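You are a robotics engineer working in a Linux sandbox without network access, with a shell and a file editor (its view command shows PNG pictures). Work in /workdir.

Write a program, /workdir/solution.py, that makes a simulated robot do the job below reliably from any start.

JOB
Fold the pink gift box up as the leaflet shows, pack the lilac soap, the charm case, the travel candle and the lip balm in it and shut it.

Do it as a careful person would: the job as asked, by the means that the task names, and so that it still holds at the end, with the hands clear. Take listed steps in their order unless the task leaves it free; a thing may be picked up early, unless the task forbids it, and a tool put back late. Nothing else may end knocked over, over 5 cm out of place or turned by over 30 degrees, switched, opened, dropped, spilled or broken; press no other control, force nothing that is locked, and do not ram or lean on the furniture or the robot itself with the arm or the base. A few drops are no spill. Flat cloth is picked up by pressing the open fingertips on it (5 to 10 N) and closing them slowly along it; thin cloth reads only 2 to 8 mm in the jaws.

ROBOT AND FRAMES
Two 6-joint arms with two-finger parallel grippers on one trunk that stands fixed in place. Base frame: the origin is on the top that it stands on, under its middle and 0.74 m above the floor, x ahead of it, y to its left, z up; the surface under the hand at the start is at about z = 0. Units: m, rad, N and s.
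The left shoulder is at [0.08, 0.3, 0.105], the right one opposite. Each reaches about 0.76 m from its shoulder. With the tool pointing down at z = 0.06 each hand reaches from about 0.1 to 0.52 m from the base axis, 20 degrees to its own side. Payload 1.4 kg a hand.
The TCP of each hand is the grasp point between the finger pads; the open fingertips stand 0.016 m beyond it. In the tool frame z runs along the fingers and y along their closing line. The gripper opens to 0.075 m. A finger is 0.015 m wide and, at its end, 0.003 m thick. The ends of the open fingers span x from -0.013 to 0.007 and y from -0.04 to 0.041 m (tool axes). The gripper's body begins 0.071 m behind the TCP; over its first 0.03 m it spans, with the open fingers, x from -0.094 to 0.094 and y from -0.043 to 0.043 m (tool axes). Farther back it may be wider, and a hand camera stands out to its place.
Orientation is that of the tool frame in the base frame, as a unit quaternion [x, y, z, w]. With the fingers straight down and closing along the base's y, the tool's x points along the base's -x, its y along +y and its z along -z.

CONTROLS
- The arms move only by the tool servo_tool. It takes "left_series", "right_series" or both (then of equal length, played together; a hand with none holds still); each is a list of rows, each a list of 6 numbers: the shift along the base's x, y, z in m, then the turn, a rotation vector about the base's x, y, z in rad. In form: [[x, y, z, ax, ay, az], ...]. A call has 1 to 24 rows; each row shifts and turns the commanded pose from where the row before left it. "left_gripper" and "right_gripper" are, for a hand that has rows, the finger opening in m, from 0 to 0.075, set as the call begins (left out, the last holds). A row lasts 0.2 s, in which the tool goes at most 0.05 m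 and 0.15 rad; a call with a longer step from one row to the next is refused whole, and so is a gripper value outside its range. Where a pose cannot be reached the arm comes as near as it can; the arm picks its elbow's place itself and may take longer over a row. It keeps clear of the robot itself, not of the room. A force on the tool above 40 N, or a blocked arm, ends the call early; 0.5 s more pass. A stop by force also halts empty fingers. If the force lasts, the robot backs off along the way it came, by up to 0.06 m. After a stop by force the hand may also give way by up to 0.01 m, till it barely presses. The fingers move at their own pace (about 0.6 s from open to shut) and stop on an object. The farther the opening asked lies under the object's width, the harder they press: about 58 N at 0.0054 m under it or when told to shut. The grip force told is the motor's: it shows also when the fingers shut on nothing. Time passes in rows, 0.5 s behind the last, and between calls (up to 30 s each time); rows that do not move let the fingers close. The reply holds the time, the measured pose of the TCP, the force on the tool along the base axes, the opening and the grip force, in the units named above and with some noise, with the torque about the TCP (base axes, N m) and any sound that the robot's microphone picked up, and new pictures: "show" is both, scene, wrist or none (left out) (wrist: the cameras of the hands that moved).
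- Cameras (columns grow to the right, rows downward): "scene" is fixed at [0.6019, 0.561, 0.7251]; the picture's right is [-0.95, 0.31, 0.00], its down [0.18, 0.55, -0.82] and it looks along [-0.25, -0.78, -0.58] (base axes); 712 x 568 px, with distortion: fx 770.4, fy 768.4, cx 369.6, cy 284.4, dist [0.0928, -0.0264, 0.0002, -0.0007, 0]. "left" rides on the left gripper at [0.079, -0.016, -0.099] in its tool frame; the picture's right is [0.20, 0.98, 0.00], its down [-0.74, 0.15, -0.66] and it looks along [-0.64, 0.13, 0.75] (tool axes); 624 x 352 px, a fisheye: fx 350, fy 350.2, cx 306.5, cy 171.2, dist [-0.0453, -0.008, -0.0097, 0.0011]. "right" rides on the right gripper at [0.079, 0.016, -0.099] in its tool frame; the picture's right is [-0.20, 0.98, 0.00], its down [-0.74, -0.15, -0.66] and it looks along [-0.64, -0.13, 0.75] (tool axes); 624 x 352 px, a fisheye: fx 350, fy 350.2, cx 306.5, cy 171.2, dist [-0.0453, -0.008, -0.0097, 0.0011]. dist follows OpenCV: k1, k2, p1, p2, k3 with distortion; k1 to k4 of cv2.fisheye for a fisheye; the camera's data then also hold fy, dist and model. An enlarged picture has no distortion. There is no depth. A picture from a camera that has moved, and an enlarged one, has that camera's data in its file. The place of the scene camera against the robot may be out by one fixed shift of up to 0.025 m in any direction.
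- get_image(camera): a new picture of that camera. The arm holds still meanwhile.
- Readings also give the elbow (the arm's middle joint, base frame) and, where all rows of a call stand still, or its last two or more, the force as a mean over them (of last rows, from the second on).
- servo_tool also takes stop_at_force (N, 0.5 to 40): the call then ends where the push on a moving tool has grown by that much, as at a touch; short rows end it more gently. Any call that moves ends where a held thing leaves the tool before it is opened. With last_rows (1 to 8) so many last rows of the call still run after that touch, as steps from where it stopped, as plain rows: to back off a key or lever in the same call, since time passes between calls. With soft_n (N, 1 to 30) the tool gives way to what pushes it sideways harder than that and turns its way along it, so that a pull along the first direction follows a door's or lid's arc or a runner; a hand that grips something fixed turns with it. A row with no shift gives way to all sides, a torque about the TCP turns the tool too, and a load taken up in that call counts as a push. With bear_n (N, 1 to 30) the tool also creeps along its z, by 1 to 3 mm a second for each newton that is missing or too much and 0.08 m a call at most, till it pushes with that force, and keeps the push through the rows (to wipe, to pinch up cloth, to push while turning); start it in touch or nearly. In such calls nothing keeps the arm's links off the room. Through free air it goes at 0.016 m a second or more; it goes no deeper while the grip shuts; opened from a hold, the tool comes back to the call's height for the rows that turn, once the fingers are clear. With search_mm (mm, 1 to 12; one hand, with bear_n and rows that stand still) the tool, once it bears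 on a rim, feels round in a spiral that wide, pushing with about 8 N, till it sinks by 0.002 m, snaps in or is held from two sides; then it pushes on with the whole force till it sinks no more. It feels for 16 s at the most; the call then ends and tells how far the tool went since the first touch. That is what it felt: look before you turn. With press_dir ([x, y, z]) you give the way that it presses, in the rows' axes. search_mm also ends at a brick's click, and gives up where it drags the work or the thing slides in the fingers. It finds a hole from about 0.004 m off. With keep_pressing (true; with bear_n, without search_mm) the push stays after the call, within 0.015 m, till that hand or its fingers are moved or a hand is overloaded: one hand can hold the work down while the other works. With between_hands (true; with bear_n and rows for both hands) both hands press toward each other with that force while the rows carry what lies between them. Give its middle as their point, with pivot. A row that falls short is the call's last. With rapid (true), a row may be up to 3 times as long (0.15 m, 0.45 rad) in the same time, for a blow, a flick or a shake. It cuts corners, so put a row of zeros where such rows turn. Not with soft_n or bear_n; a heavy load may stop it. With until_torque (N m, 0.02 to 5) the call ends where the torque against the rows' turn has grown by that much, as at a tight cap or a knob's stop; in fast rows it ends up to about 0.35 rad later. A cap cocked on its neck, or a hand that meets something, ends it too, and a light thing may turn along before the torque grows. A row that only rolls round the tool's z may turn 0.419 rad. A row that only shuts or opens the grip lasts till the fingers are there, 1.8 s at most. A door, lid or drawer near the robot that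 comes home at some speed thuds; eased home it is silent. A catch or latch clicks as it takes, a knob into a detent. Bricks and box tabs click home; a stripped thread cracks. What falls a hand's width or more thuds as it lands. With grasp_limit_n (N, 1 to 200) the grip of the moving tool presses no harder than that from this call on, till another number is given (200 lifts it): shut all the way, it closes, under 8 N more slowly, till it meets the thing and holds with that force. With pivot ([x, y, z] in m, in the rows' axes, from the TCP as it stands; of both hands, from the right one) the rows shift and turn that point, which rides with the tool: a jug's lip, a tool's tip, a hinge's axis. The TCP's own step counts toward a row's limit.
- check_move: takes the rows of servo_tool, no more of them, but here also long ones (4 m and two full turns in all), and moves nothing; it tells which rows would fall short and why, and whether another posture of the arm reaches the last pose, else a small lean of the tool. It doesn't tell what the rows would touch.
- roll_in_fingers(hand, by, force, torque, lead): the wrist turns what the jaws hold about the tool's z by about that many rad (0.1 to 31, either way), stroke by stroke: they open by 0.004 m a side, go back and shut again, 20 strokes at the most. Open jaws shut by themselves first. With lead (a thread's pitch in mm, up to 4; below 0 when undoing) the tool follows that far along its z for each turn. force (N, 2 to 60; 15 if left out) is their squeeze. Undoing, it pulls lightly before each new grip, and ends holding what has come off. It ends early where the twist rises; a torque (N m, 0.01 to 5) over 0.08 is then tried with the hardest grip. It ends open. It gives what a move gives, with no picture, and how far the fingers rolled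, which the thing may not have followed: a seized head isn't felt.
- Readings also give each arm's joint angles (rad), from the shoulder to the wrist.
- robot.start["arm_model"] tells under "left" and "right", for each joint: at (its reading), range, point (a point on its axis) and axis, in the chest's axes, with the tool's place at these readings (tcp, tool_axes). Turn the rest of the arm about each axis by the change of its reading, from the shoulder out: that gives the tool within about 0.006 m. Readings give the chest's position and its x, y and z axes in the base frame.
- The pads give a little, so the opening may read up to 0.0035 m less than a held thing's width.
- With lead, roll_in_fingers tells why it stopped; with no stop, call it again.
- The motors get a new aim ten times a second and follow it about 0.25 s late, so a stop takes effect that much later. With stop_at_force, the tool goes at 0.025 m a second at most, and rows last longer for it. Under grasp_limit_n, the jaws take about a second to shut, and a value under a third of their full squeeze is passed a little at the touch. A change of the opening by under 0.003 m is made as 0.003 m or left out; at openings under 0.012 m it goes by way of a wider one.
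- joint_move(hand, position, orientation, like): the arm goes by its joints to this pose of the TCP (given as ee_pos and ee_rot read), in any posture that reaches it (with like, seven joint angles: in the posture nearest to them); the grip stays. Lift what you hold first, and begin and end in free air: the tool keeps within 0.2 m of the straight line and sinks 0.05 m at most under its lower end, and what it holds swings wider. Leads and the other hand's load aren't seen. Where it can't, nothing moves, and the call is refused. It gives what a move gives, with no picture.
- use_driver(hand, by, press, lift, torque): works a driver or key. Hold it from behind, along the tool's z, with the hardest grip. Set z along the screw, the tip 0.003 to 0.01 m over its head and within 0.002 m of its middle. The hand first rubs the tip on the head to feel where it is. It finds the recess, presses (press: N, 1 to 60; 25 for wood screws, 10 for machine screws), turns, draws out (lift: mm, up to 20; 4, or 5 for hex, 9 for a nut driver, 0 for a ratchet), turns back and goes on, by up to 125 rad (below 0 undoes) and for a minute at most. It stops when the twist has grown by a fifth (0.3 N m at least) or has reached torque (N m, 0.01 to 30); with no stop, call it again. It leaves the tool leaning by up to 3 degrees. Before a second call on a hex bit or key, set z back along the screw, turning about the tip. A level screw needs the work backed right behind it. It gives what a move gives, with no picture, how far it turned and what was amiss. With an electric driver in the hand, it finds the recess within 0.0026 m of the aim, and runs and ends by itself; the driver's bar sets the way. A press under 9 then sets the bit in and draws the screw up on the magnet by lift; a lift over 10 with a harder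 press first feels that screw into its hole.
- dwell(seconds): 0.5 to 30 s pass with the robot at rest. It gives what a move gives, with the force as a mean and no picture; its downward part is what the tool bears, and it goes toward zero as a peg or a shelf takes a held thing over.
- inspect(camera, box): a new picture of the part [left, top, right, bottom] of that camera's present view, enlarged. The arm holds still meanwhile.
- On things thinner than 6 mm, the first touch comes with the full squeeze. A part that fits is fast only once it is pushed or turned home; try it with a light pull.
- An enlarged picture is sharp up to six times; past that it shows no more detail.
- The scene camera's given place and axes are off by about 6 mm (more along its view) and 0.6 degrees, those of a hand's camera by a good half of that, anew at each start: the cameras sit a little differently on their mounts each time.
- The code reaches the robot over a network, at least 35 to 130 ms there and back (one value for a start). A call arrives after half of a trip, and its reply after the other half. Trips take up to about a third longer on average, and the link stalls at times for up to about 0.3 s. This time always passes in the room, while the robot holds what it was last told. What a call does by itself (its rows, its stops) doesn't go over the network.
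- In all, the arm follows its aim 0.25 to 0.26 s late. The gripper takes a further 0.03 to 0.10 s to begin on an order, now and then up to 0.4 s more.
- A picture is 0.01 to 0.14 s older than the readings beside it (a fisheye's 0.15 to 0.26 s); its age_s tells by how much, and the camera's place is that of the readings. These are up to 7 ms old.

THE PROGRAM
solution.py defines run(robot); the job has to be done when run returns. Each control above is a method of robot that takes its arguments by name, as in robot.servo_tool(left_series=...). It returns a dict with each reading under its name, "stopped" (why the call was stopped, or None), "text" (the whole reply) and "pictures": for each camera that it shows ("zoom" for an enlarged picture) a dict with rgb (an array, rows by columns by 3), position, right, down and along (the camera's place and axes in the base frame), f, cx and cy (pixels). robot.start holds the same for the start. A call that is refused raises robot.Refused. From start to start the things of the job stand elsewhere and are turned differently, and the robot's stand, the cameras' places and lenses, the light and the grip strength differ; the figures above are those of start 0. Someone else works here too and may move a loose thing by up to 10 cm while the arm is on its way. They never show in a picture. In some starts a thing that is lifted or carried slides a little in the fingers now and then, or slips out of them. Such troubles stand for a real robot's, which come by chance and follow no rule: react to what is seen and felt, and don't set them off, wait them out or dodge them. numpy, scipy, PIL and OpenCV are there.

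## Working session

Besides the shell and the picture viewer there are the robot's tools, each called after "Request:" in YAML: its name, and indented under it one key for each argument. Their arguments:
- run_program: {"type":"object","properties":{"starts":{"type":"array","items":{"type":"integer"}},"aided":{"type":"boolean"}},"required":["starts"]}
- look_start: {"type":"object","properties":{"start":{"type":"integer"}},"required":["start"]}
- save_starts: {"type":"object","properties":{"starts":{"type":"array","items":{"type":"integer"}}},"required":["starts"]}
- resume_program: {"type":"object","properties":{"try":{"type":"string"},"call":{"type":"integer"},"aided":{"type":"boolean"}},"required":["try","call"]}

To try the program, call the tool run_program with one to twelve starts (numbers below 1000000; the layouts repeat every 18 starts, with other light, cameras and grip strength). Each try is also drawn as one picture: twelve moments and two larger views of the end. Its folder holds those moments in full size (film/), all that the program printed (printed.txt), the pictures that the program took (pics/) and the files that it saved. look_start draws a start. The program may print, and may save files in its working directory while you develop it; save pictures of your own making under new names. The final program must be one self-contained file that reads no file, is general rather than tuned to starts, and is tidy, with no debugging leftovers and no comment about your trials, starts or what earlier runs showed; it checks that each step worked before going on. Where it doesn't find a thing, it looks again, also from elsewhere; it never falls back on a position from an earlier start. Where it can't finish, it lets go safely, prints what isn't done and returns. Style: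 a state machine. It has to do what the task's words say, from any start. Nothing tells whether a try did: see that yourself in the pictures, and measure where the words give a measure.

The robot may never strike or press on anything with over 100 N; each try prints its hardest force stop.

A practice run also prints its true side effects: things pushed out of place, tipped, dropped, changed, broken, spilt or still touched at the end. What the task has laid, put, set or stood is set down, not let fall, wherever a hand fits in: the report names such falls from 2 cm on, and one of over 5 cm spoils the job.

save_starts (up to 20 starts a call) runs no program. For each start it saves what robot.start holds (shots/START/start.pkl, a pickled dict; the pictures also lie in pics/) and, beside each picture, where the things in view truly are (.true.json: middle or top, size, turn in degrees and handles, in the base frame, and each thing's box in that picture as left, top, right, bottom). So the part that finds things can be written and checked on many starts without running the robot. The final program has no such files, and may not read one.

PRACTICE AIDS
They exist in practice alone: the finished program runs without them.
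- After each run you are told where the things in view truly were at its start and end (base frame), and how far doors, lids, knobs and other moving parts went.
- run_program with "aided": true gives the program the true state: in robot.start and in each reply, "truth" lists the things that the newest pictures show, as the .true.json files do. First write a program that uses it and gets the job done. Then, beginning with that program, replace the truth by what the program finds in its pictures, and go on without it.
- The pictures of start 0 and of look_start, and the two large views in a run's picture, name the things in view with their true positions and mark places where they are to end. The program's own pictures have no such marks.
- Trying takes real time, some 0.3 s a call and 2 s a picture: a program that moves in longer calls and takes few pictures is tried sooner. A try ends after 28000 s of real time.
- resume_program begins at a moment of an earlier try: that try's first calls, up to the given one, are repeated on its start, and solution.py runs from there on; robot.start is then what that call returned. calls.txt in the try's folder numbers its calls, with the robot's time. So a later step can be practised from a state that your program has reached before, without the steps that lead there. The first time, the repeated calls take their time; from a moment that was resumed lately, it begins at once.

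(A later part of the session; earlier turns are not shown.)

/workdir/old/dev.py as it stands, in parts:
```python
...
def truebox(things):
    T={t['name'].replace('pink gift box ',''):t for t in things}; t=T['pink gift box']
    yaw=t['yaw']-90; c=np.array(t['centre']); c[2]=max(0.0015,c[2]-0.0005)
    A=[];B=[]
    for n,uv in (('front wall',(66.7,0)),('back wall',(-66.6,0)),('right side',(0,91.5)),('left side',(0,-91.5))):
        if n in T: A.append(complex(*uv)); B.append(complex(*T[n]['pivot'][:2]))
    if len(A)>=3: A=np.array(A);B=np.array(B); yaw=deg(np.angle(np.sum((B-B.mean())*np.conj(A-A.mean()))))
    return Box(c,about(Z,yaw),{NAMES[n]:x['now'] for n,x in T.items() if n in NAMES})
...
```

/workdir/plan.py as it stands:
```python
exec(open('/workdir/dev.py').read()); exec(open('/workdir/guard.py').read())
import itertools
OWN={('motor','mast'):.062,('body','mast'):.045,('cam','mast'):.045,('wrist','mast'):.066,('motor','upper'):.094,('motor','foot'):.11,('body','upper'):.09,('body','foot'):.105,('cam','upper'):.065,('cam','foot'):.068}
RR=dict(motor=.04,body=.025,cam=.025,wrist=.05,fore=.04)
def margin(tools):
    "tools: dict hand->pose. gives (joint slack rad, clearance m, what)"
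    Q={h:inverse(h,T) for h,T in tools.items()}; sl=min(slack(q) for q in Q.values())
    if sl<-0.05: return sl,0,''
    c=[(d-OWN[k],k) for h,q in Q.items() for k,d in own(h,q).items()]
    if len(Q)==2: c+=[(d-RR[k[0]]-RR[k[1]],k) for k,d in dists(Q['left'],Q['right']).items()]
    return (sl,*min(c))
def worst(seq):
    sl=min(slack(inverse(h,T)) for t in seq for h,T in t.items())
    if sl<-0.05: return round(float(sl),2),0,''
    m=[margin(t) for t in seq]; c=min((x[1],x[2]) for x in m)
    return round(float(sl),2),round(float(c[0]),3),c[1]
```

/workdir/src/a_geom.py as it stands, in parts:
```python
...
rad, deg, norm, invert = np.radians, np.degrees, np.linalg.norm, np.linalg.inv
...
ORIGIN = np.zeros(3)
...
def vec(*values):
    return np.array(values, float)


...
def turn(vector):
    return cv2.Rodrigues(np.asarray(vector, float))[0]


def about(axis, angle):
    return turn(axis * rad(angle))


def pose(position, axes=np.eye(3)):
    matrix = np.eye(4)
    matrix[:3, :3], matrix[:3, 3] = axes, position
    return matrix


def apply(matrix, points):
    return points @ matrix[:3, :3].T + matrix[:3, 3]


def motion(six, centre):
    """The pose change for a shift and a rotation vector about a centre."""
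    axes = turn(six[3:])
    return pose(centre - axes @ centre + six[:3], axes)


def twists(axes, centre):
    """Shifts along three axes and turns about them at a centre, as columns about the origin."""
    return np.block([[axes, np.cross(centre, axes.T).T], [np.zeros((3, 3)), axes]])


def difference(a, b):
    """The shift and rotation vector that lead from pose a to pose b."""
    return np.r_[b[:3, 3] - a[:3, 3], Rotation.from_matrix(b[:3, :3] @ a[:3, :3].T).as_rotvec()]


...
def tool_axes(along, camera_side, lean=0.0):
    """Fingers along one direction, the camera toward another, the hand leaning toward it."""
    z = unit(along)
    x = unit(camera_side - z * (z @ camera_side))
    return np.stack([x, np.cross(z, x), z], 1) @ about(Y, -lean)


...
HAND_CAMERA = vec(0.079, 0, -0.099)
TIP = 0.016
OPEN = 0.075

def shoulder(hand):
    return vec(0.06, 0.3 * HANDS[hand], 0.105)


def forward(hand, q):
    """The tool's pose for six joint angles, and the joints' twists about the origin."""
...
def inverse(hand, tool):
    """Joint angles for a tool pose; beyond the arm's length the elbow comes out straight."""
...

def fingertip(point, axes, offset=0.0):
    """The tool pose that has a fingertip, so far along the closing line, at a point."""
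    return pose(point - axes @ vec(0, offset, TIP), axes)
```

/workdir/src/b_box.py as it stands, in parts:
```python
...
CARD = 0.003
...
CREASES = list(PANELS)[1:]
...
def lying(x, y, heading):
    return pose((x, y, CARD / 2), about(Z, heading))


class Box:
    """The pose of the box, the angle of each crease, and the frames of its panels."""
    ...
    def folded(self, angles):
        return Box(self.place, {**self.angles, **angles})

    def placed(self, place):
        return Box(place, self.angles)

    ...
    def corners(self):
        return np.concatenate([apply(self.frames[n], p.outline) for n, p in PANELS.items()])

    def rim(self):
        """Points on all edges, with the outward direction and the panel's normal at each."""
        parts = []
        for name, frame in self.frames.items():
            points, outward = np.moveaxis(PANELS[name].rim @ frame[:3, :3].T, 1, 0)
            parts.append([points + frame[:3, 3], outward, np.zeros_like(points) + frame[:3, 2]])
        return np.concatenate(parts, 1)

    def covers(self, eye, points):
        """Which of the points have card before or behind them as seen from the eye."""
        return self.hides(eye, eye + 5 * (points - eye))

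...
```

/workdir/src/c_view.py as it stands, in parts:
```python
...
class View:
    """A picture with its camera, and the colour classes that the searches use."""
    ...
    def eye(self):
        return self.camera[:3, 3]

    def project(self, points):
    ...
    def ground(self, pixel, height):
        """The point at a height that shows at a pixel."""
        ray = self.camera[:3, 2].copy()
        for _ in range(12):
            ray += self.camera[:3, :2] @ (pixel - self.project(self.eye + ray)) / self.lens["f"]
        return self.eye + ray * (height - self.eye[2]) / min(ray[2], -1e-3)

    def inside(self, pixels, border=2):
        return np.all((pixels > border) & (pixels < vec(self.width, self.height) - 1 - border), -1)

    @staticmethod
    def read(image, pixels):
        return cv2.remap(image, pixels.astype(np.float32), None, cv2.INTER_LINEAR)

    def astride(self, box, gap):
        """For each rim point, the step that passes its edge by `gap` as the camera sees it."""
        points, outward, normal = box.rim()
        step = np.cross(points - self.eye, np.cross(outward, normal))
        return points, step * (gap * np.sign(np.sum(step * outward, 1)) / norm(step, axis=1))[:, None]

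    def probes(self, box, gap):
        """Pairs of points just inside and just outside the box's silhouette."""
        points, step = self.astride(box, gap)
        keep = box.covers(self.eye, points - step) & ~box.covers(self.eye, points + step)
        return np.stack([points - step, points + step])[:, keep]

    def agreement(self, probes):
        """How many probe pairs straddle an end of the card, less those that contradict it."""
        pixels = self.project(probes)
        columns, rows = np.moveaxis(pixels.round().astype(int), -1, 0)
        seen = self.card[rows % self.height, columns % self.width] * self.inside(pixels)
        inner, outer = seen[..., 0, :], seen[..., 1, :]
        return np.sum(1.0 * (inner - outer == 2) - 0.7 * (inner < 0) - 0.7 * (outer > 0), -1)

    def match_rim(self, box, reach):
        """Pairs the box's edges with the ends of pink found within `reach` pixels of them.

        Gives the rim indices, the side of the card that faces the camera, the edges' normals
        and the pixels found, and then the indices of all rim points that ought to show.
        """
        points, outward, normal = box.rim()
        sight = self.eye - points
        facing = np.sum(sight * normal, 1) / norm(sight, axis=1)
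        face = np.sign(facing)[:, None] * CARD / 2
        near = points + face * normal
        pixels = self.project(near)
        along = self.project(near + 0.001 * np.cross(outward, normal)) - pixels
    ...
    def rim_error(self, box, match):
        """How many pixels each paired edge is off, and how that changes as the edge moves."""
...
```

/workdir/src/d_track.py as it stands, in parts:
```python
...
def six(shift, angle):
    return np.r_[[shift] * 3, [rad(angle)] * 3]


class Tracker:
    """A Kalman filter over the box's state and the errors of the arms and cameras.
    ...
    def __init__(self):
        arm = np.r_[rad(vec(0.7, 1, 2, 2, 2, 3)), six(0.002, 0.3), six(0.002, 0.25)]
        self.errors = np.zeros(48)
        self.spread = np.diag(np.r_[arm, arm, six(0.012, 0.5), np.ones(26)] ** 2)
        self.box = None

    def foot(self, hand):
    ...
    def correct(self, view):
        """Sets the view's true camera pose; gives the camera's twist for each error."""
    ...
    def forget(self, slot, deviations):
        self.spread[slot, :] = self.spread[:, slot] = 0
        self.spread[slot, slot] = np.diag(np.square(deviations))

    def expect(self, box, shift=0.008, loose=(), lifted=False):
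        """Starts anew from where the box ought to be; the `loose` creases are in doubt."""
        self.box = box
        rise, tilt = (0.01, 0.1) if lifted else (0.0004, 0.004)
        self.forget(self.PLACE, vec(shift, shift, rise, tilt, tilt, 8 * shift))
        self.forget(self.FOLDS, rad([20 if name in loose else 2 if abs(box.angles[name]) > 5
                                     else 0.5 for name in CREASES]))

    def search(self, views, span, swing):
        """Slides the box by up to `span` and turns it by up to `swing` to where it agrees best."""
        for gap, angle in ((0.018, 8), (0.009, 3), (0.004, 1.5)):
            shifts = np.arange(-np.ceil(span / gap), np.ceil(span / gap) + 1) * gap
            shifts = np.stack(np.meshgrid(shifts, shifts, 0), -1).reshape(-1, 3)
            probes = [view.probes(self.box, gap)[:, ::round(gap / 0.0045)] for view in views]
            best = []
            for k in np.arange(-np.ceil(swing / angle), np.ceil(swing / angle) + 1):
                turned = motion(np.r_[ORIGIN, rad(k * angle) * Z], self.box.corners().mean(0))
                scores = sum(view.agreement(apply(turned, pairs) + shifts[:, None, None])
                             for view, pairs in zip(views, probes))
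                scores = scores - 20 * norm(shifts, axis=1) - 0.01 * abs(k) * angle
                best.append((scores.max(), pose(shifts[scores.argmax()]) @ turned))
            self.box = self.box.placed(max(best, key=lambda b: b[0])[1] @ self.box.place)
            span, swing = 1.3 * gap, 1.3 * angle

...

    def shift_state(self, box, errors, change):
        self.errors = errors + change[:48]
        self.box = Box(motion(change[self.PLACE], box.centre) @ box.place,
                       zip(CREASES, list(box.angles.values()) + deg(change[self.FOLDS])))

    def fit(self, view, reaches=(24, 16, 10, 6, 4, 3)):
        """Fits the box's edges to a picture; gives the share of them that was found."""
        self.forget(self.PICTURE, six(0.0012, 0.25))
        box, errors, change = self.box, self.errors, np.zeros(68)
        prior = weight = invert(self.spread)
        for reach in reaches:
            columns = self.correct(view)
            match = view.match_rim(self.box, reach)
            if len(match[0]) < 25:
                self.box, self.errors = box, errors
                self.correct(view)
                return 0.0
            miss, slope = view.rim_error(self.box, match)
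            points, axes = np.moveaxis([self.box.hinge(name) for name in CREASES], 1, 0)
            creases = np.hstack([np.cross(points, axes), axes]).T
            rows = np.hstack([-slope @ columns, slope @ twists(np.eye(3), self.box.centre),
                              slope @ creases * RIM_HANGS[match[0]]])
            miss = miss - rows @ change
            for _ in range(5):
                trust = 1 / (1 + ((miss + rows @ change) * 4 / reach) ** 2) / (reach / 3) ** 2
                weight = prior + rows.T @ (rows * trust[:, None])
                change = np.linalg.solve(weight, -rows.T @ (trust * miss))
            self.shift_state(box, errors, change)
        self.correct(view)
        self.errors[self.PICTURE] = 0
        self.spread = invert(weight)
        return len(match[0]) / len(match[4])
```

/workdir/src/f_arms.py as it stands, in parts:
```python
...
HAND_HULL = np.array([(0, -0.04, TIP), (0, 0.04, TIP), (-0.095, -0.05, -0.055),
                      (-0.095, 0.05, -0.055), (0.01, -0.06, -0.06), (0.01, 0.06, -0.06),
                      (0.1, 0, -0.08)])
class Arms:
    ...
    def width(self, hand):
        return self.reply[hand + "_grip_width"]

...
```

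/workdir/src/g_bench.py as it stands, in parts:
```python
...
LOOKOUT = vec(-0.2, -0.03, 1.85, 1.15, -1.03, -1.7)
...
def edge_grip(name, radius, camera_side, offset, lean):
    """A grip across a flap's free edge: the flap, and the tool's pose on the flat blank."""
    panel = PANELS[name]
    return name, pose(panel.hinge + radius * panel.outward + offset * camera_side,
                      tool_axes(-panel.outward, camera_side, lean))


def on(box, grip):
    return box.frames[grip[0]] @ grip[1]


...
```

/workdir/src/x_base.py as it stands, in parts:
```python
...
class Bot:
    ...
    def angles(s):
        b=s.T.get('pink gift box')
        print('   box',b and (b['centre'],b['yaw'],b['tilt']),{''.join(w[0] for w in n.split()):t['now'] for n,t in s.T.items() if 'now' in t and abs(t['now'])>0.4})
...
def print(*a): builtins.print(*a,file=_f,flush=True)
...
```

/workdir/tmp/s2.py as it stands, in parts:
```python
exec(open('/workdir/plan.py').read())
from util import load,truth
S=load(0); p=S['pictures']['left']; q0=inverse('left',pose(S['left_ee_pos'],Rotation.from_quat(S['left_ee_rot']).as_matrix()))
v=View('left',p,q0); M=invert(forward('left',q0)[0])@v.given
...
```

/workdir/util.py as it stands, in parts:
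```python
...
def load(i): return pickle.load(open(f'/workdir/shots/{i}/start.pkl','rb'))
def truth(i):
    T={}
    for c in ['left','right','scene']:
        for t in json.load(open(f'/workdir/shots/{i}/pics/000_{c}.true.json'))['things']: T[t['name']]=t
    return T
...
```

View /workdir/tmp/a.png

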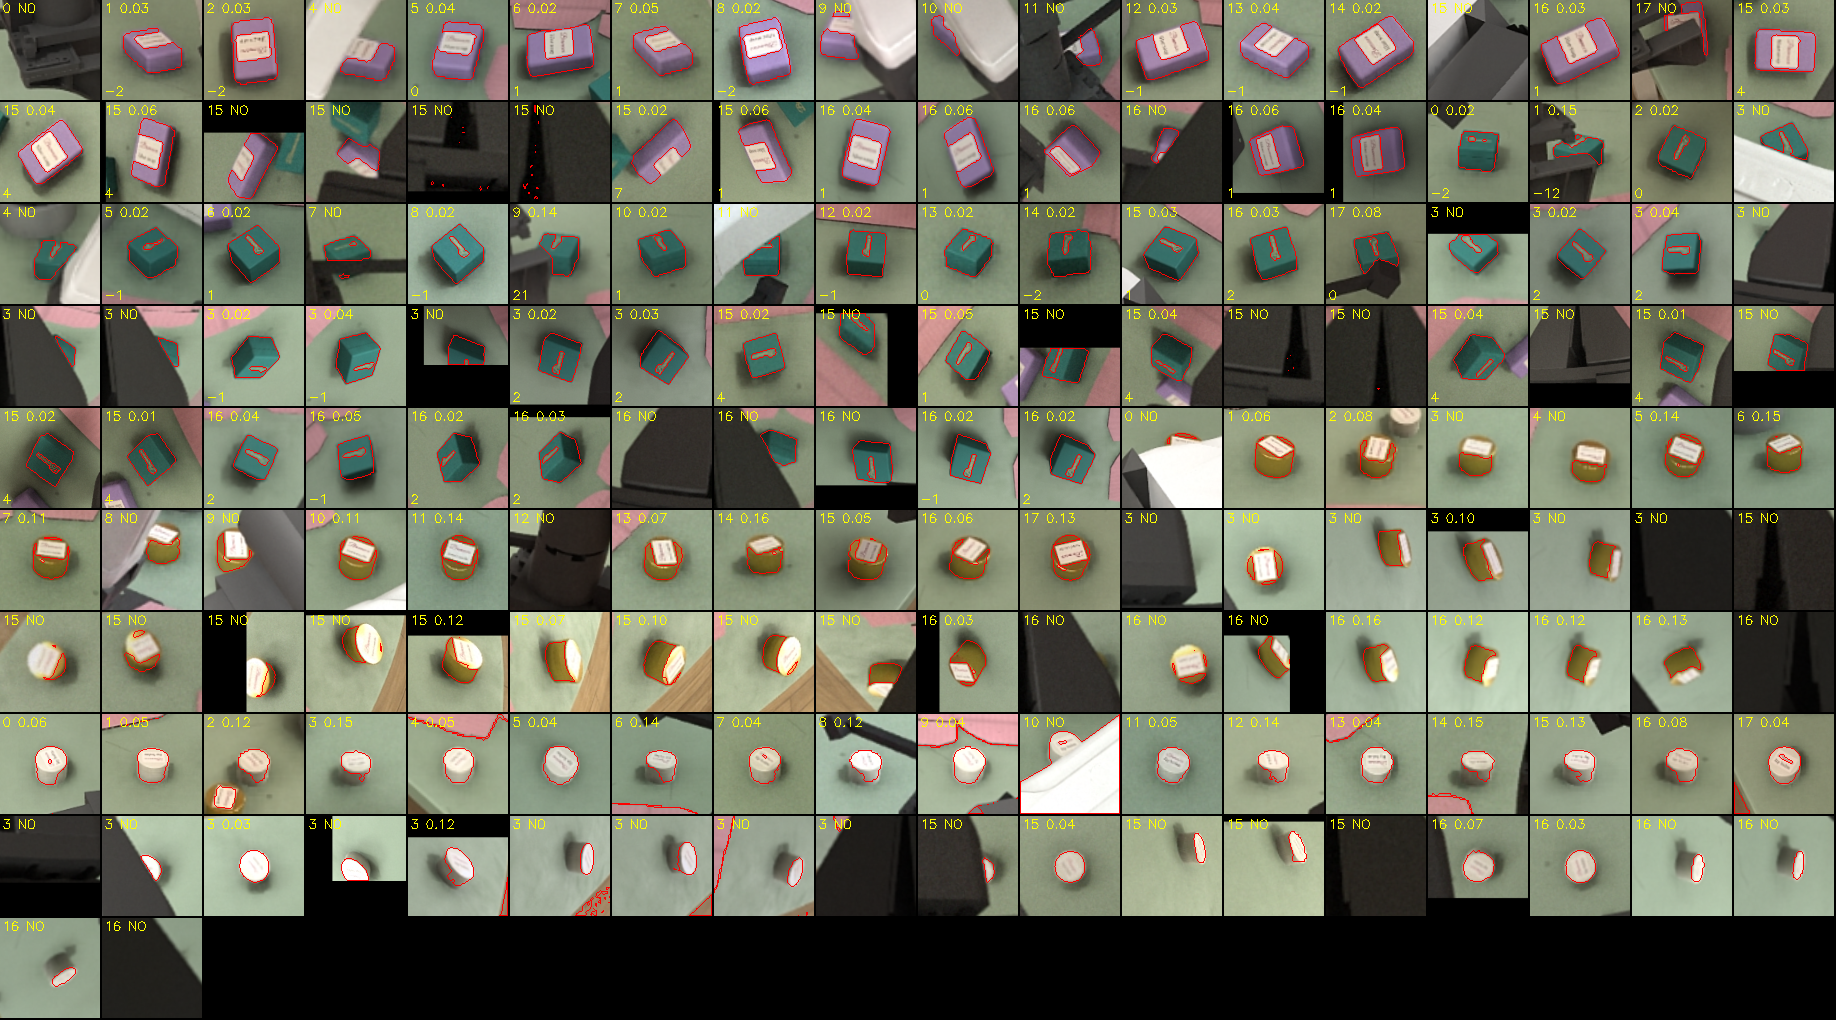

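```bash
cd /workdir && cat > src/e_find.py <<'E'
# ---------------------------------------------------------------- gifts and table

COMPASS = np.array([about(Z, 15 * k)[:2, 0] for k in range(24)])


def lilac(view):
    return (view.blue > 0.13) & (view.red > 0.03) & (view.pink < 0.14)


def teal(view):
    return view.red < -0.33


def gold(view):
    return (view.red > 0.02) & (view.blue < -0.2 - view.red)


def tin(view):
    return gold(view) | ((view.red > -0.025) & (view.red < 0.16)
                         & (view.light > 0.9 * view.table_light))


class Gift:
    """A gift's shape and colour. Its frame lies on its underside, y across the gripped width.

    Its outline repeats every `period` degrees, and `gilt` tells whether it shows any gold.
    """

    def __init__(self, size, corner, period, colour, gilt=False):
        self.length, self.width, self.height = size
        self.period, self.colour, self.gilt = period, colour, gilt
        ring = COMPASS * corner + np.sign(COMPASS + 1e-6) * (vec(*size[:2]) / 2 - corner)
        self.rings = np.array([[(x, y, z) for x, y in ring] for z in (self.height - 0.001, 0.002)])

    def fit(self, view, blob, level):
        """The misfit and the place at which the gift matches a blob best; its sides may be dark."""
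        extent = (blob @ COMPASS.T).max(0)
        spot = view.ground(extent @ COMPASS / 12, level + self.height)

        def trial(heading):
            place = pose((*spot[:2], level), about(Z, heading))
            top, foot = (view.project(apply(place, self.rings)) @ COMPASS.T).max(1)
            shift = np.zeros(2)
            for _ in range(8):
                rest = extent - COMPASS @ shift
                rest = rest - np.clip(rest, top, np.maximum(top, foot))
                shift += rest @ COMPASS / 12
            return (rest.std() + 0.5 * abs(rest.mean())) / top.mean(), place, shift

        misfit, place, shift = min(map(trial, range(0, self.period, 3)), key=lambda t: t[0])
        return misfit, pose(view.ground(view.project(spot) + shift, spot[2]) - spot) @ place

    def sightings(self, view, level=0.0):
        """Misfit and place for each blob in a picture with the gift's colour, size and shape."""
        mask = cv2.morphologyEx(cv2.medianBlur(self.colour(view).astype(np.uint8), 3),
                                cv2.MORPH_CLOSE, np.ones((5, 5)))
        found, golden = [], gold(view)
        for blob in cv2.findContours(mask, cv2.RETR_EXTERNAL, cv2.CHAIN_APPROX_SIMPLE)[0]:
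            hull = cv2.convexHull(blob)
            if cv2.contourArea(hull) < 100 or not view.inside(hull).all():
                continue
            area = cv2.fillConvexPoly(np.zeros_like(mask), hull, 1) > 0
            if (golden[area].mean() > 0.04) == self.gilt and mask[area].mean() > 0.4:
                misfit, place = self.fit(view, hull[:, 0], level)
                if misfit < 0.13 and norm(place[:2, 3] - (0.25, 0)) < 0.85:
                    found.append((misfit, place))
        return found


GIFTS = {
    "lilac soap": Gift((0.072, 0.048, 0.026), 0.005, 180, lilac),
    "charm case": Gift((0.042, 0.042, 0.030), 0.003, 90, teal),
    "travel candle": Gift((0.044, 0.044, 0.028), 0.022, 1, tin, gilt=True),
    "lip balm": Gift((0.036, 0.036, 0.024), 0.018, 1, tin),
}


E
python3 tmp/t2.py
```

```text
false lilac soap 15 x 0.07 [-0.06 -0.02]
false lilac soap 15 x 0.13 [-0.01 -0.  ]
false lilac soap 16 x 0.12 [-0.04 -0.07]
false lilac soap 16 x 0.13 [-0.01 -0.01]
false travel candle 3 x 0.12 [0.2  0.51]
false lip balm 4 scene 0.12 [ 0.4  -0.06]
false lip balm 6 scene 0.06 [ 0.16 -0.48]
false lip balm 8 scene 0.12 [ 0.59 -0.22]
false lip balm 16 scene 0.07 [0.7  0.17]
false lip balm 3 x 0.1 [0.32 0.44]
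false lip balm 3 x 0.11 [0.32 0.46]
false lip balm 15 x 0.12 [0.19 0.55]
false lip balm 15 x 0.08 [0.2  0.52]
false lip balm 16 x 0.09 [ 0.14 -0.14]
false lip balm 16 x 0.09 [ 0.15 -0.14]
```

View /workdir/tmp/a.png

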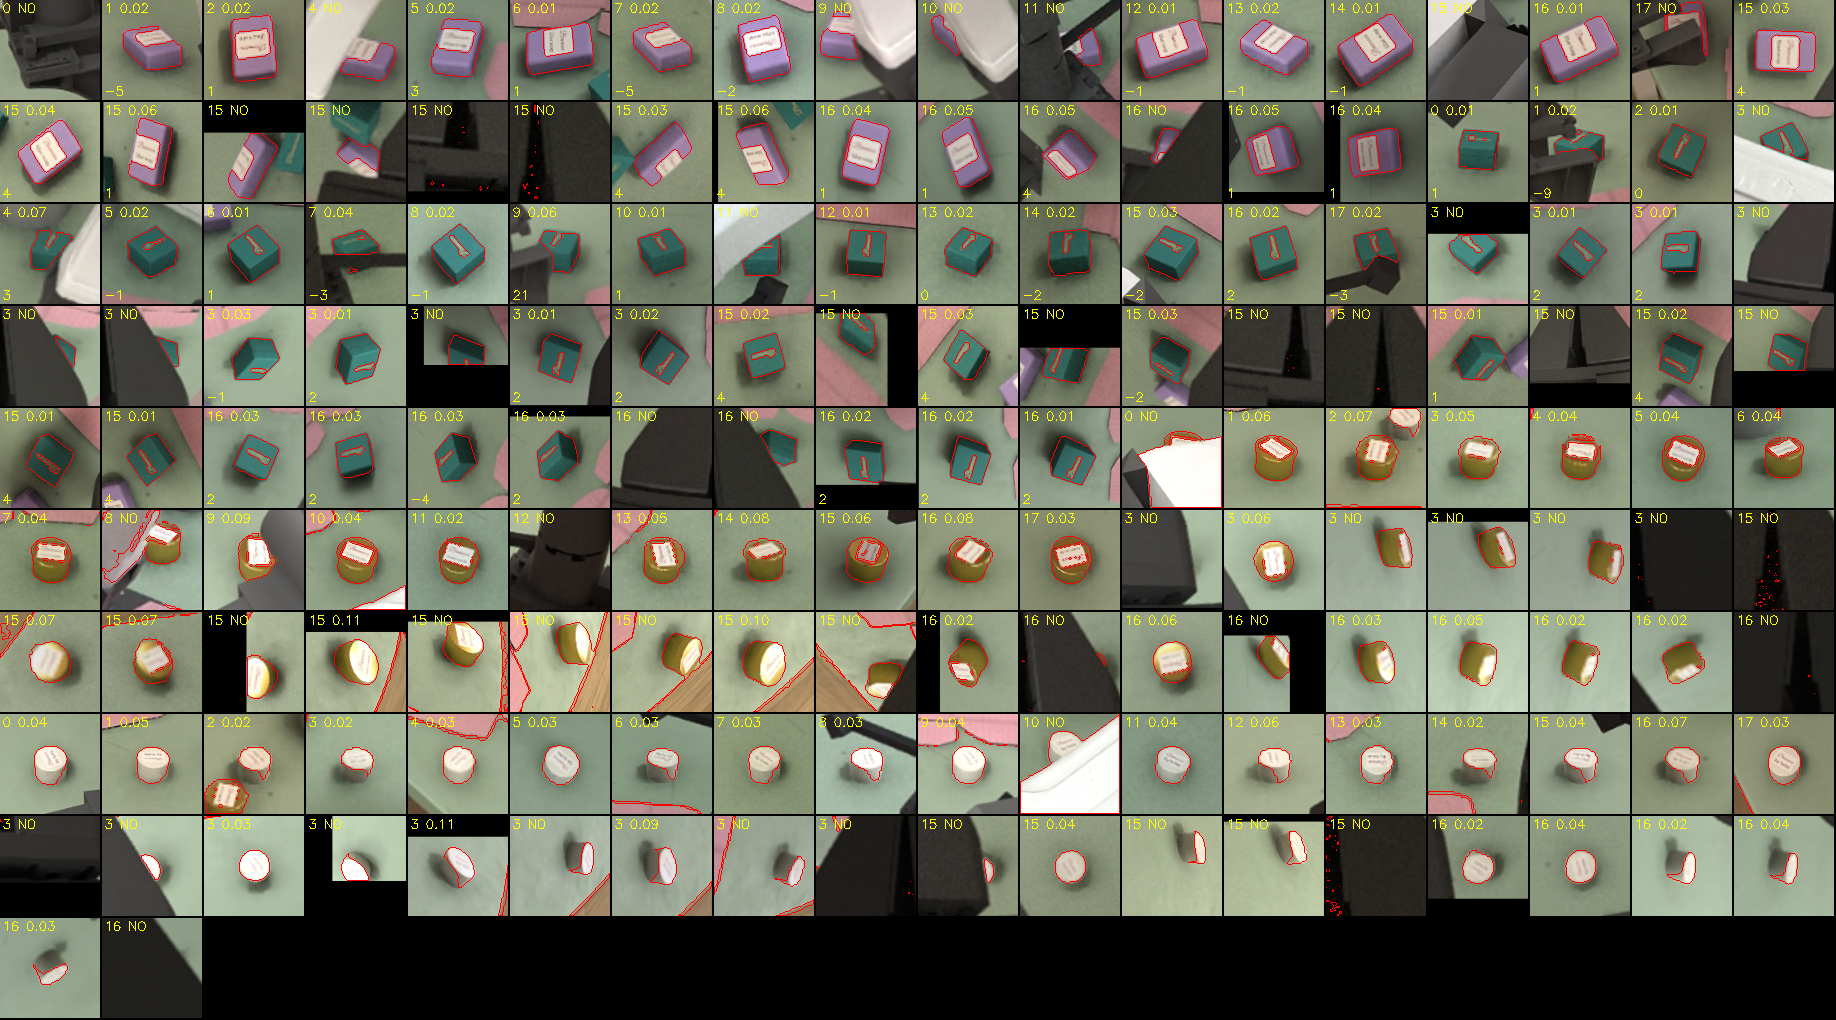

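```bash
cd /workdir && python3 - <<'E'
import pickle,glob
L=pickle.load(open('runs/060_start15/log.pkl','rb'))
for n,name,k,r in L['log']:
    if n==298: print({a:b for a,b in r.items() if a not in('truth','text') and not a.startswith(('left','right'))})
S=set()
for f in glob.glob('runs/0[2-6]*/out.txt'):
    for l in open(f):
        if l.startswith('  >>'): S.add(''.join(c for c in l[9:].strip() if not c.isdigit())[:170])
print(*sorted(S),sep='\n')
E
grep -h -A14 "== fold_sides" runs/026*/out.txt | cut -c1-150 | head -20; cat runs/046*/out.txt | cut -c1-170; cat runs/039*/out.txt | cut -c1-170 | head -9;  cat runs/025*/out.txt | cut -c1-170 | head -8
```

```text
{'stopped': None, 'clock': 539.7, 'chest position': [-0.0001, -0.0001, 0.105], 'chest axes': [[1.0, 0.0, 0.0001], [0.0, 1.0, 0.0], [-0.0001, 0.0, 1.0]], 'heard': 'click, click'}
eft hand out of reach, approached as far as the arm can: row  (row : the arm would meet the robot's body; short by . m and . rad)
ft hand out of reach, approached as far as the arm can: row  (row : the arm would meet the other arm; short by . m and . rad)
ght hand out of reach, approached as far as the arm can: row  (row : the arm would meet the other arm; short by . m and . rad)
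heard: click, click
the left forearm leant on something, up to  N
== fold_sides call 55 t 84 (379,3,2) h3 
   61  (291,56,8) h-15 nose-2 roll+2 s+138 fe+=-3 s-27 fe-3 | w 3.6 2.1 F [-2, 6, 8] [1, -1, 2]
   66  (288,-57,11) h16 nose-2 roll-5 s+71 s-138 fe-=-4 | w 75.0 3.3 F [1, 0, 0] [-1, -5, 8]
== fold_ears call 73 t 118 (298,-15,2) h9 s+71 s-70
   77  (298,-15,2) h9 s+72 fe+128 s-70 | w 44.1 0.0 F [2, -1, 0] [2, 0, 12]
   78  (297,-15,2) h9 s+73 fe+158 s-70 | w 12.0 0.0 F [2, -1, 2] [1, 0, 12]
   81  (308,-28,2) h4 s+88 fe+81 be+11 s-70 | w 44.1 0.0 F [-2, 1, 0] [1, 1, 10]
   83  (309,-30,2) h3 s+75 fe+81 s-70 | w 6.0 0.0 F [-1, 1, 0] [1, 0, 10]
   92  (309,-30,2) h3 s+72 fe+81 s-72 fe-127 | w 0.0 43.8 F [1, 1, 13] [2, 1, 0]
   93  (309,-30,2) h3 s+72 fe+81 s-73 fe-157 | w 0.0 12.0 F [1, 0, 13] [2, 2, -1]
   96  (310,-29,2) h4 s+72 fe+81 s-79 fe-80 be-112 | w 0.0 44.1 F [0, -1, 10] [-2, 0, 0]
   98  (311,-27,2) h4 s+72 fe+81 s-74 fe-80 be-168 | w 0.0 5.1 F [0, 0, 11] [-2, 0, -2]
== raise_front call 103 t 178 (311,-27,2) h4 s+72 fe+80 s-71 fe-80 be-91
   108  (278,33,18) h90 nose-1 roll-9 s+72 fe+80 s-82 fe-80 be-91 | w 74.7 2.1 F [-1, -1, -2] [0, 0, -1]
   114  (278,31,18) h90 nose-1 roll-9 s+72 fe+80 s-82 fe-80 be-91 | w 43.8 2.1 F [2, 4, -1] [2, 1, 0]
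== roll_front call 131 t 245 (267,46,2) h70 fr=38 s+60 fe+56 be+83 s-92 fe-88 be-84
   133 (0, [0.0, -0.0, -3.0]) (267,46,2) h70 fr=90 to=4 in=3 s+59 fe+91 be+83 s-92 fe-90 be-84 | w 36.9 2.1 F [3, 3, 0] [0, 0, 16]
   134 (55, [2.0, 1.0, 2.0]) (267,45,2) h70 fr=91 to=34 in=12 s+61 fe+105 be+83 s-92 fe-90 be-84 | w 36.6 2.1 F [2, 6, 5] [-1, 0, 17]
   135 (88, [0.0, 1.0, 4.0]) (267,45,2) h70 fr=91 to=65 in=13 s+77 fe+121 be+83 s-92 fe-90 be-84 | w 36.9 2.1 F [0, 8, 10] [1, 0, 16]
   136 (78, [-3.0, 0.0, 3.0]) (267,45,2) h70 fr=91 to=65 in=10 s+77 fe+117 be+83 s-92 fe-90 be-84 | w 36.9 2.1 F [3, 3, 4] [-1, -1, 18]
   137 (95, [-3.0, 1.0, 6.0]) (267,45,2) h70 fr=91 to=67 in=16 s+81 fe+118 be+83 s-92 fe-90 be-84 | w 36.9 2.1 F [0, 8, 10] [0, -1, 16]
   138 (85, [-5.0, -0.0, 5.0]) (267,45,2) h70 fr=90 to=66 in=12 s+81 fe+112 be+83 s-92 fe-90 be-84 | w 36.9 2.1 F [0, 3, 4] [-1, -1, 18]
   139 (125, [-9.0, -1.0, 4.0]) (267,45,2) h70 fr=90 to=69 in=45 s+86 fe+95 be+83 s-92 fe-90 be-84 | w 36.9 2.1 F [0, 2, 6] [-1, 0, 17]
   140 ('relax', [-9.0, -0.0, 4.0]) (267,45,2) h70 fr=90 to=72 in=43 s+87 fe+94 be+83 s-90 fe-90 be-84 | w 37.2 2.1 F [0, 1, 6] [-1, 1, 15]
   141 (0.03, [-5.0, -1.0, 9.0]) (267,45,2) h70 fr=90 to=96 in=47 s+90 fe+92 be+83 s-90 fe-90 be-84 | w 27.6 2.1 F [1, 2, 8] [-2, 0, 15]
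   143 (0.02, [-6.0, -2.0, 1.0]) (266,44,2) h71 fr=88 to=87 in=71 s+89 fe+90 be+83 s-90 fe-90 be-84 | w 20.4 2.1 F [1, 3, 0] [-2, 0, 16]
   144 (0.012, [-7.0, -1.0, 2.0]) (266,44,2) h71 fr=90 to=73 in=97 s+88 fe+90 be+83 s-90 fe-90 be-84 | w 13.2 2.1 F [1, 2, 0] [-1, 0, 16]
   145 (0.006, [-9.0, -1.0, 3.0]) (266,44,2) h71 fr=90 to=70 in=111 s+88 fe+90 be+83 s-90 fe-90 be-84 | w 8.7 2.1 F [2, -1, 3] [-1, 0, 16]
   146 (0.006, [-4.0, -1.0, 4.0]) (266,44,2) h71 fr=91 to=72 in=109 s+88 fe+90 be+83 s-90 fe-90 be-84 | w 8.7 2.1 F [-1, 2, 9] [-1, 0, 16]
   147 (0.012, [-5.0, 2.0, -7.0]) (266,44,2) h71 fr=91 to=79 in=102 s+89 fe+90 be+83 s-90 fe-90 be-84 | w 12.9 2.1 F [0, 3, 2] [-1, -1, 16]
   148  (266,44,2) h71 fr=89 to=78 in=101 s+88 fe+90 be+83 s-90 fe-90 be-84 | w 35.1 2.1 F [0, -2, 1] [-2, -2, 17]
   149  (266,44,2) h71 fr=89 to=78 in=101 s+88 fe+90 be+83 s-90 fe-90 be-84 | w 35.1 2.1 F [0, 0, -1] [-1, 0, 16]
== END fold_tuck call 150 t 268 (266,44,2) h71 fr=89 to=78 in=101 s+88 fe+90 be+83 s-90 fe-90 be-84
== fold_ears call 74 t 120 (298,-15,2) h9 s+71 s-70
   79 0 (298,-14,3) h11 s+72 s-70 | w 2.1 75.0 F [2, 1, 0] [-1, 0, -1]
   80  (338,-6,6) h21 nose-3 roll-0 s+69 be+159 s-70 | w 2.1 75.0 F [-1, -2, 5] [-1, -1, 0]
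   88 0 (318,-14,2) h14 s+71 be+84 s-70 | w 2.1 75.0 F [-1, 1, 0] [-1, 0, -1]
   89  (305,-8,2) h6 s+71 fe+112 be+84 s-70 | w 2.1 75.0 F [1, -2, 6] [-1, 1, -1]
   98 35 (334,-19,3) h-5 nose-1 roll-0 s+71 fe+56 be+83 s-71 be-21 | w 75.0 2.1 F [-1, 0, -1] [-1, -1, -1]
   99  (341,-15,5) h-1 nose-3 roll+0 s+71 fe+56 be+83 s-73 be-162 | w 75.0 2.1 F [-1, 0, -1] [-3, 0, 4]
   108 0 (338,-11,2) h-1 s+71 fe+55 be+83 s-71 be-84 | w 75.0 1.8 F [-2, 0, -1] [-1, 0, 0]
   109  (333,-14,2) h3 s+71 fe+55 be+83 s-73 fe-141 be-84 | w 75.0 1.8 F [0, 0, 0] [0, 1, 6]
== survey call 1 t 1 (198,74,2) h1 
== centre_blank call 33 t 47 (198,74,2) h1 
== overhang call 33 t 47 (198,74,2) h1 
== fold_sides call 54 t 82 (379,3,2) h3 
   60  (292,56,6) h-14 nose-2 roll+2 s+137 s-26 | w 3.6 2.1 F [-1, 5, 7] [0, -1, 0]
   65  (291,-56,10) h15 nose-1 roll-5 s+71 s-138 fe-=-4 | w 75.0 3.3 F [-1, 0, -1] [-1, -4, 9]
== fold_ears call 72 t 117 (285,-7,2) h6 s+71 s-71
   76  (284,-8,3) h5 nose+1 roll+0 fr=-5 s+108 fe+18 s-71 | w 43.8 0.0 F [6, 3, 3] [1, -2, 13]
```

```bash
cd /workdir && mkdir -p old/v2 && cp src/* dry.py old/v2/ && python3 - <<'E'
p='/workdir/src/a_geom.py'; s=open(p).read()
s=s.replace('''TIP = 0.016
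''','''HAND_BALLS = np.array([(-0.044, 0, z, 0.045) for z in (-0.08, -0.13, -0.18)]
                      + [(x, y, -0.065, 0.038) for x in (-0.085, -0.005) for y in (-0.025, 0.025)]
                      + [(0.03, 0, -0.11, 0.025), (0.085, 0, -0.105, 0.032)])
TIP = 0.016
''')
s=s.replace('''def fingertip(''','''def room(hand, q):
    """How far the hand is from the camera mast and from its own arm's foot and upper arm."""
    top = shoulder(hand)
    elbow = top + turn(q[0] * Z) @ (0.02 * X + turn(q[1] * Y) @ (0.264 * Z))
    balls = apply(forward(hand, q)[0], HAND_BALLS[:, :3])
    posts = [(ORIGIN, 0.45 * Z, 0.022), (ORIGIN, 0.1 * Z, 0.05),
             (top - 0.07 * Z, top, 0.06), (top, elbow, 0.05)]
    return min((norm(np.linspace(start, end, 16)[:, None] - balls, axis=2)
                - HAND_BALLS[:, 3]).min() - radius for start, end, radius in posts)


def fingertip(''')
open(p,'w').write(s)

p='/workdir/src/d_track.py'; s=open(p).read()
s=s.replace('''        self.box = None
''','''        self.box, self.loose = Box(lying(0.25, 0, 0)), set()
''')
a=s.index('    def expect('); b=s.index('    def search(')
s=s[:a]+'''    def expect(self, box, loose=()):
        """Starts anew from where the box ought to be; the `loose` creases are in doubt."""
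        self.box, self.loose = box, self.loose | set(loose)
        self.forget(self.PLACE, vec(0.03, 0.03, 0.0004, 0.004, 0.004, 0.3))
        self.forget(self.FOLDS, rad([15 if name in self.loose else 5 if box.angles[name] > 5
                                     else 0.7 for name in CREASES]))

    def observe(self, views, span, swing):
        """Finds the box in pictures; gives the best share of its edges that one of them shows."""
        seen = self.search(views, self.box, span, swing)
        for name in [name for name in CREASES if name in self.loose]:
            seen = self.sweep(views, seen, name)
        self.box, self.loose = seen.placed(self.box.place), set()
        if norm(difference(self.box.place, seen.place) * six(1, 8)) > 0.06:
            self.expect(seen)
        return max([self.fit(view, self.search([view], self.box.placed(seen.place), 0.035, 8))
                    for view in views])

'''+s[b:]
a=s.index('    def search('); b=s.index('    def shift_state(')
s=s[:a]+'''    @staticmethod
    def search(views, box, span, swing):
        """The box, slid by up to `span` and turned by up to `swing` to where it agrees best."""
        for gap, angle in ((0.018, 8), (0.009, 3), (0.004, 1.5)):
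            shifts = np.arange(-np.ceil(span / gap), np.ceil(span / gap) + 1) * gap
            shifts = np.stack(np.meshgrid(shifts, shifts, 0), -1).reshape(-1, 3)
            probes = [view.probes(box, gap)[:, ::round(gap / 0.0045)] for view in views]
            best = []
            for k in np.arange(-np.ceil(swing / angle), np.ceil(swing / angle) + 1):
                turned = motion(np.r_[ORIGIN, rad(k * angle) * Z], box.corners().mean(0))
                scores = sum(view.agreement(apply(turned, pairs) + shifts[:, None, None])
                             for view, pairs in zip(views, probes))
                scores = scores - 20 * norm(shifts, axis=1) - 0.01 * abs(k) * angle
                best.append((scores.max(), pose(shifts[scores.argmax()]) @ turned))
            box = box.placed(max(best, key=lambda b: b[0])[1] @ box.place)
            span, swing = 1.3 * gap, 1.3 * angle
        return box

    @staticmethod
    def sweep(views, box, name):
        """The box with one crease at the angle at which it agrees best."""
        def score(trial):
            return (sum(view.agreement(view.probes(trial, 0.003))
                        + len(view.match_rim(trial, 3)[0]) for view in views)
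                    - 0.15 * abs(trial.angles[name] - box.angles[name]))

        return max([box] + [box.folded({name: angle}) for angle in range(0, 101, 5)], key=score)

'''+s[b:]
a=s.index('    def fit(');  b=s.index('        for reach in reaches:')
s=s[:a]+'''    def fit(self, view, seen):
        """Fits the box's edges to a picture, from where it was seen; gives the share found."""
        self.forget(self.PICTURE, six(0.0012, 0.25))
        box, errors, change = self.box, self.errors, np.zeros(68)
        self.box, change[self.PLACE] = seen, difference(box.place, seen.place)
        prior = weight = invert(self.spread)
'''+s[b:].replace('in reaches:','in (12, 8, 5, 4, 3):')
s=s.replace('''        self.correct(view)
        self.errors[self.PICTURE] = 0
''','''        self.surprise = change @ prior @ change
        self.correct(view)
        self.errors[self.PICTURE] = 0
''')
open(p,'w').write(s)

p='/workdir/src/e_find.py'; s=open(p).read()
s=s.replace('''        found, golden = [], gold(view)
''','''        found, golden, ground = [], gold(view), view.table | (view.pink > 0.17)
''')
s=s.replace('''            area = cv2.fillConvexPoly(np.zeros_like(mask), hull, 1) > 0
            if (golden[area].mean() > 0.04) == self.gilt and mask[area].mean() > 0.4:
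''','''            area = cv2.fillConvexPoly(np.zeros_like(mask), hull, 1) > 0
            fringe = (cv2.polylines(np.zeros_like(mask), [hull], True, 1, 13) > 0) & ~area
            if ((golden[area].mean() > 0.04) == self.gilt and mask[area].mean() > 0.4
                    and ground[fringe].mean() > 0.45):
''')
s=s.replace('''    return (view.blue > 0.13) & (view.red > 0.03) & (view.pink < 0.14)''','''    return (view.blue > 0.13) & (view.red > 0.05) & (view.pink < 0.14) & (view.light > 30)''')
s=s.replace('''    return view.red < -0.33''','''    return (view.red < -0.33) & (view.light > 20)''')
s=s.replace('''    return (view.red > 0.02) & (view.blue < -0.2 - view.red)''','''    return (view.red > 0.02) & (view.blue < -0.2 - view.red) & (view.light > 25)''')
s=s.replace('''

def lilac(''','''CELL = 0.005
CELLS = np.moveaxis(np.mgrid[-0.1:0.7:CELL, -0.85:0.85:CELL, 0:1][..., 0], 0, -1)


def lilac(''',1)
s+='''def bare_table(views):
    """Which of the cells a hand's camera has seen as bare table top."""
    bare = np.zeros(CELLS.shape[:2], bool)
    for view in views:
        bare |= ((view.read(view.table.astype(np.float32), view.project(CELLS)) > 0.5)
                 & (norm(CELLS - view.eye, axis=2) < 1.6 * view.eye[2]))
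    return cv2.medianBlur(bare.astype(np.uint8), 5)


def front_edge(views):
    """The x at which the table ends between the arms."""
    ends = (bare_table(views) * CELLS[..., 0]).max(0)
    return np.percentile(ends[np.abs(CELLS[0, :, 1]) < 0.2], 60)


def free_spots(views):
    """Points with bare table all round them."""
    width = cv2.distanceTransform(np.pad(bare_table(views), 1), cv2.DIST_L2, 5)[1:-1, 1:-1] * CELL
    return CELLS[::5, ::5][width[::5, ::5] > 0.06]


'''
open(p,'w').write(s)
E
cat > tmp/t3.py <<'E'
exec(open('/workdir/dev.py').read())
from util import load,truth
import time
for i in range(18):
    v=View('scene',load(i)['pictures']['scene']); t=Tracker(); t0=time.time(); t.expect(t.box); q=t.observe([v],0.42,180); T=truebox(truth(i).values())
    print(i,'%.2f'%q,np.round(difference(T.place,t.box.place)[[0,1,5]]*(1e3,1e3,57)),'%.0fs'%(time.time()-t0),end=' | ')
print()
for r in (21,33,34):
    d=f'/workdir/runs/022_start{r}'; L=pickle.load(open(d+'/log.pkl','rb')); print(type(L),len(L),type(L[0]),[type(x) for x in L[0]][:5])
E
python3 tmp/t3.py; ls tmp | head -60 | tr '\n' ' '
```

```text
0 0.79 [ 3. 15. -0.] 2s | 1 0.75 [-12.   5.  -0.] 2s | 2 0.85 [ -2. -20.   0.] 2s | 3 0.71 [3. 2. 0.] 2s | 4 0.89 [  4. -13.   0.] 2s | 5 0.91 [-10.   6.  -0.] 2s | 6 0.72 [-12.   4.   0.] 2s | 7 0.70 [12.  9.  0.] 2s | 8 0.76 [20. -2.  0.] 2s | 9 0.83 [19. -1.  0.] 2s | 10 0.73 [ 3. -6. -0.] 2s | 11 0.67 [11.  6. -0.] 2s | 12 0.75 [ 10. -11.   0.] 2s | 13 0.91 [-3. 10. -1.] 2s | 14 0.76 [  4. -17.  -0.] 2s | 15 0.81 [10. -7. -0.] 2s | 16 0.33 [ 73.  14. 176.] 2s | 17 0.81 [-5. -4. -1.] 2s | 
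<class 'list'> 41 <class 'tuple'> [<class 'int'>, <class 'str'>, <class 'dict'>, <class 'dict'>, <class 'dict'>]
<class 'list'> 42 <class 'tuple'> [<class 'int'>, <class 'str'>, <class 'dict'>, <class 'dict'>, <class 'dict'>]
<class 'list'> 39 <class 'tuple'> [<class 'int'>, <class 'str'>, <class 'dict'>, <class 'dict'>, <class 'dict'>]
D.pkl a.png b.png l1.png l2.png l3.png log.pkl m0.png m1.png m2.png obs.pkl out.txt s1.py s2.py t.py t1.py t2.py t3.py t4.py t5.py t6.py t7.py t8.py t9.py top.png 
```

```bash
cd /workdir && cat > tmp/t4.py <<'E'
exec(open('/workdir/plan.py').read())
from util import load,truth
for i in (16,2,4,3):
    v=View('scene',load(i)['pictures']['scene']); B=[Tracker.search([v],Box(lying(.25,0,h)),0.42,45) for h in (0,90,180,270)]; print(i,[(round(b.heading),round(v.agreement(v.probes(b,0.004)))) for b in B])
S=load(0); p=S['pictures']['left']; q0=inverse('left',pose(S['left_ee_pos'],Rotation.from_quat(S['left_ee_rot']).as_matrix()))
v=View('left',p,q0); M=invert(forward('left',q0)[0])@v.given; free=v.light>75
box=Box(lying(0.28,0,0)); t=Tracker(); t.expect(box)
def info(q):
    v.given=forward('left',q)[0]@M; v.joints=q; col=t.correct(v)
    P,o,n=box.rim(); px=v.project(P); al=v.project(P+0.001*np.cross(o,n))-px; out=al[:,::-1]*(1,-1)/norm(al,axis=1)[:,None]
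    ok=v.inside(px,6)&~box.covers(v.eye,sum(v.astride(box,0.005)))&(px[:,1]<300)&(norm(P[:,:2],axis=1)>0.06); ok&=v.read(free.astype(np.float32),px[None])[0]>0.5
    i=np.flatnonzero(ok); m,sl=v.rim_error(box,(i,np.full((len(i),1),CARD/2),out[i],px[i],i))
    R=np.hstack([-sl@col,sl@twists(np.eye(3),box.centre)]); A=R.T@R; k=np.r_[0:18,48:54]; j=np.r_[42:48]
    return A[np.ix_(k,k)]-A[np.ix_(k,j)]@invert(A[np.ix_(j,j)]+np.diag(six(0.0012,0.25)**-2))@A[np.ix_(j,k)],len(i)
k=np.r_[0:18,48:54]; W=invert(t.spread[np.ix_(k,k)])
work=[lying(.27,.05,70)@fingertip(vec(.06,.02,.03),tool_axes(-Z,Y,15)),on(Box(lying(.4,0,0)),edge_grip('side+',.033,-X,-.088,22)),pose(vec(.25,.1,.03),tool_axes(-Z,-X)),pose(vec(.3,.1,.03),tool_axes(-Z,X+Y)),pose(vec(.25,.5,.03),tool_axes(-Z,-X))]
def err(W):
    C=invert(W); e=[]
    for T in work:
        q=inverse('left',T); J=np.hstack([forward('left',q)[1],twists(np.eye(3),shoulder('left')),np.zeros((6,6)),-twists(np.eye(3),box.centre)]); p=T[:3,3]; J=J[:3]+np.cross(J[3:].T,p).T; e.append(np.sqrt(np.trace(J@C@J.T))*1e3)
    return np.array(e)
for q in (vec(-0.1,-0.35,1.55,1.45,-0.7,-1.57),LOOKOUT): W=W+info(q)[0]; print(err(W).round(1))
rng=np.random.default_rng(0); C=[]
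while len(C)<300:
    q=np.round(vec(rng.uniform(-1,.3),rng.uniform(-.3,.8),rng.uniform(1.2,2.7),rng.uniform(-.6,1.3),rng.uniform(-1.3,.5),rng.uniform(-1.85,1.85))*20)/20
    T=forward('left',q)[0]; H=apply(T,HAND_HULL); c=T@M
    if H[:,2].min()<0.07 or T[2,3]>0.18 or room('left',q)<0.04 or c[2,2]>-0.5 or H[:,1].min()<-0.02 or H[:,0].min()<0.12 or H[:,1].max()>0.4: continue
    if norm(c[:2,3]-c[:2,2]*c[2,3]/c[2,2]-(0.26,0))>0.12: continue
    C.append((q,*info(q)))
for _ in range(6):
    q,A,n=min(C,key=lambda c:err(W+c[1]).sum()); W=W+A; T=forward('left',q)[0]; print(q,n,T[:3,3].round(2),T[:3,2].round(1),err(W).round(1))
E
python3 tmp/t4.py
```

```text
16 [(-8, -51), (52, -110), (175, -12), (-94, -38)]
2 [(-21, -48), (154, -57), (161, 60), (-26, -41)]
4 [(32, 0), (70, -2), (119, -1), (-108, 198)]
3 [(-5, 145), (83, 5), (180, 5), (-100, -24)]
[ 8.3 13.9  8.4  8.8 12. ]
[4.9 7.4 5.  5.3 7.3]
[-0.9   0.2   1.7   1.2   0.35  0.6 ] 140 [0.31 0.12 0.12] [ 0.3  0.2 -0.9] [2.6 4.7 2.7 2.8 5.4]
[ 0.15 -0.2   2.4   1.1  -1.2  -0.45] 163 [0.23 0.16 0.16] [ 0.1 -0.9 -0.4] [2.2 3.9 2.2 2.4 4.2]
[-1.   -0.05  1.95  1.2   0.05  1.8 ] 103 [0.25 0.09 0.11] [ 0.1 -0.  -1. ] [1.8 3.4 1.8 1.9 3.9]
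[ 0.2   0.1   2.25  1.3  -1.25 -1.65] 172 [0.31 0.18 0.16] [ 0.  -1.  -0.3] [1.7 3.  1.7 1.8 3.4]
[-0.3  -0.15  2.55  0.1  -1.25 -1.2 ] 114 [0.23 0.07 0.15] [-0.1 -1.  -0.3] [1.5 2.7 1.5 1.6 3.1]
[-0.45  0.4   1.55  1.2  -0.5  -1.2 ] 115 [0.33 0.04 0.11] [-0.2 -0.4 -0.9] [1.4 2.4 1.4 1.5 2.8]
```

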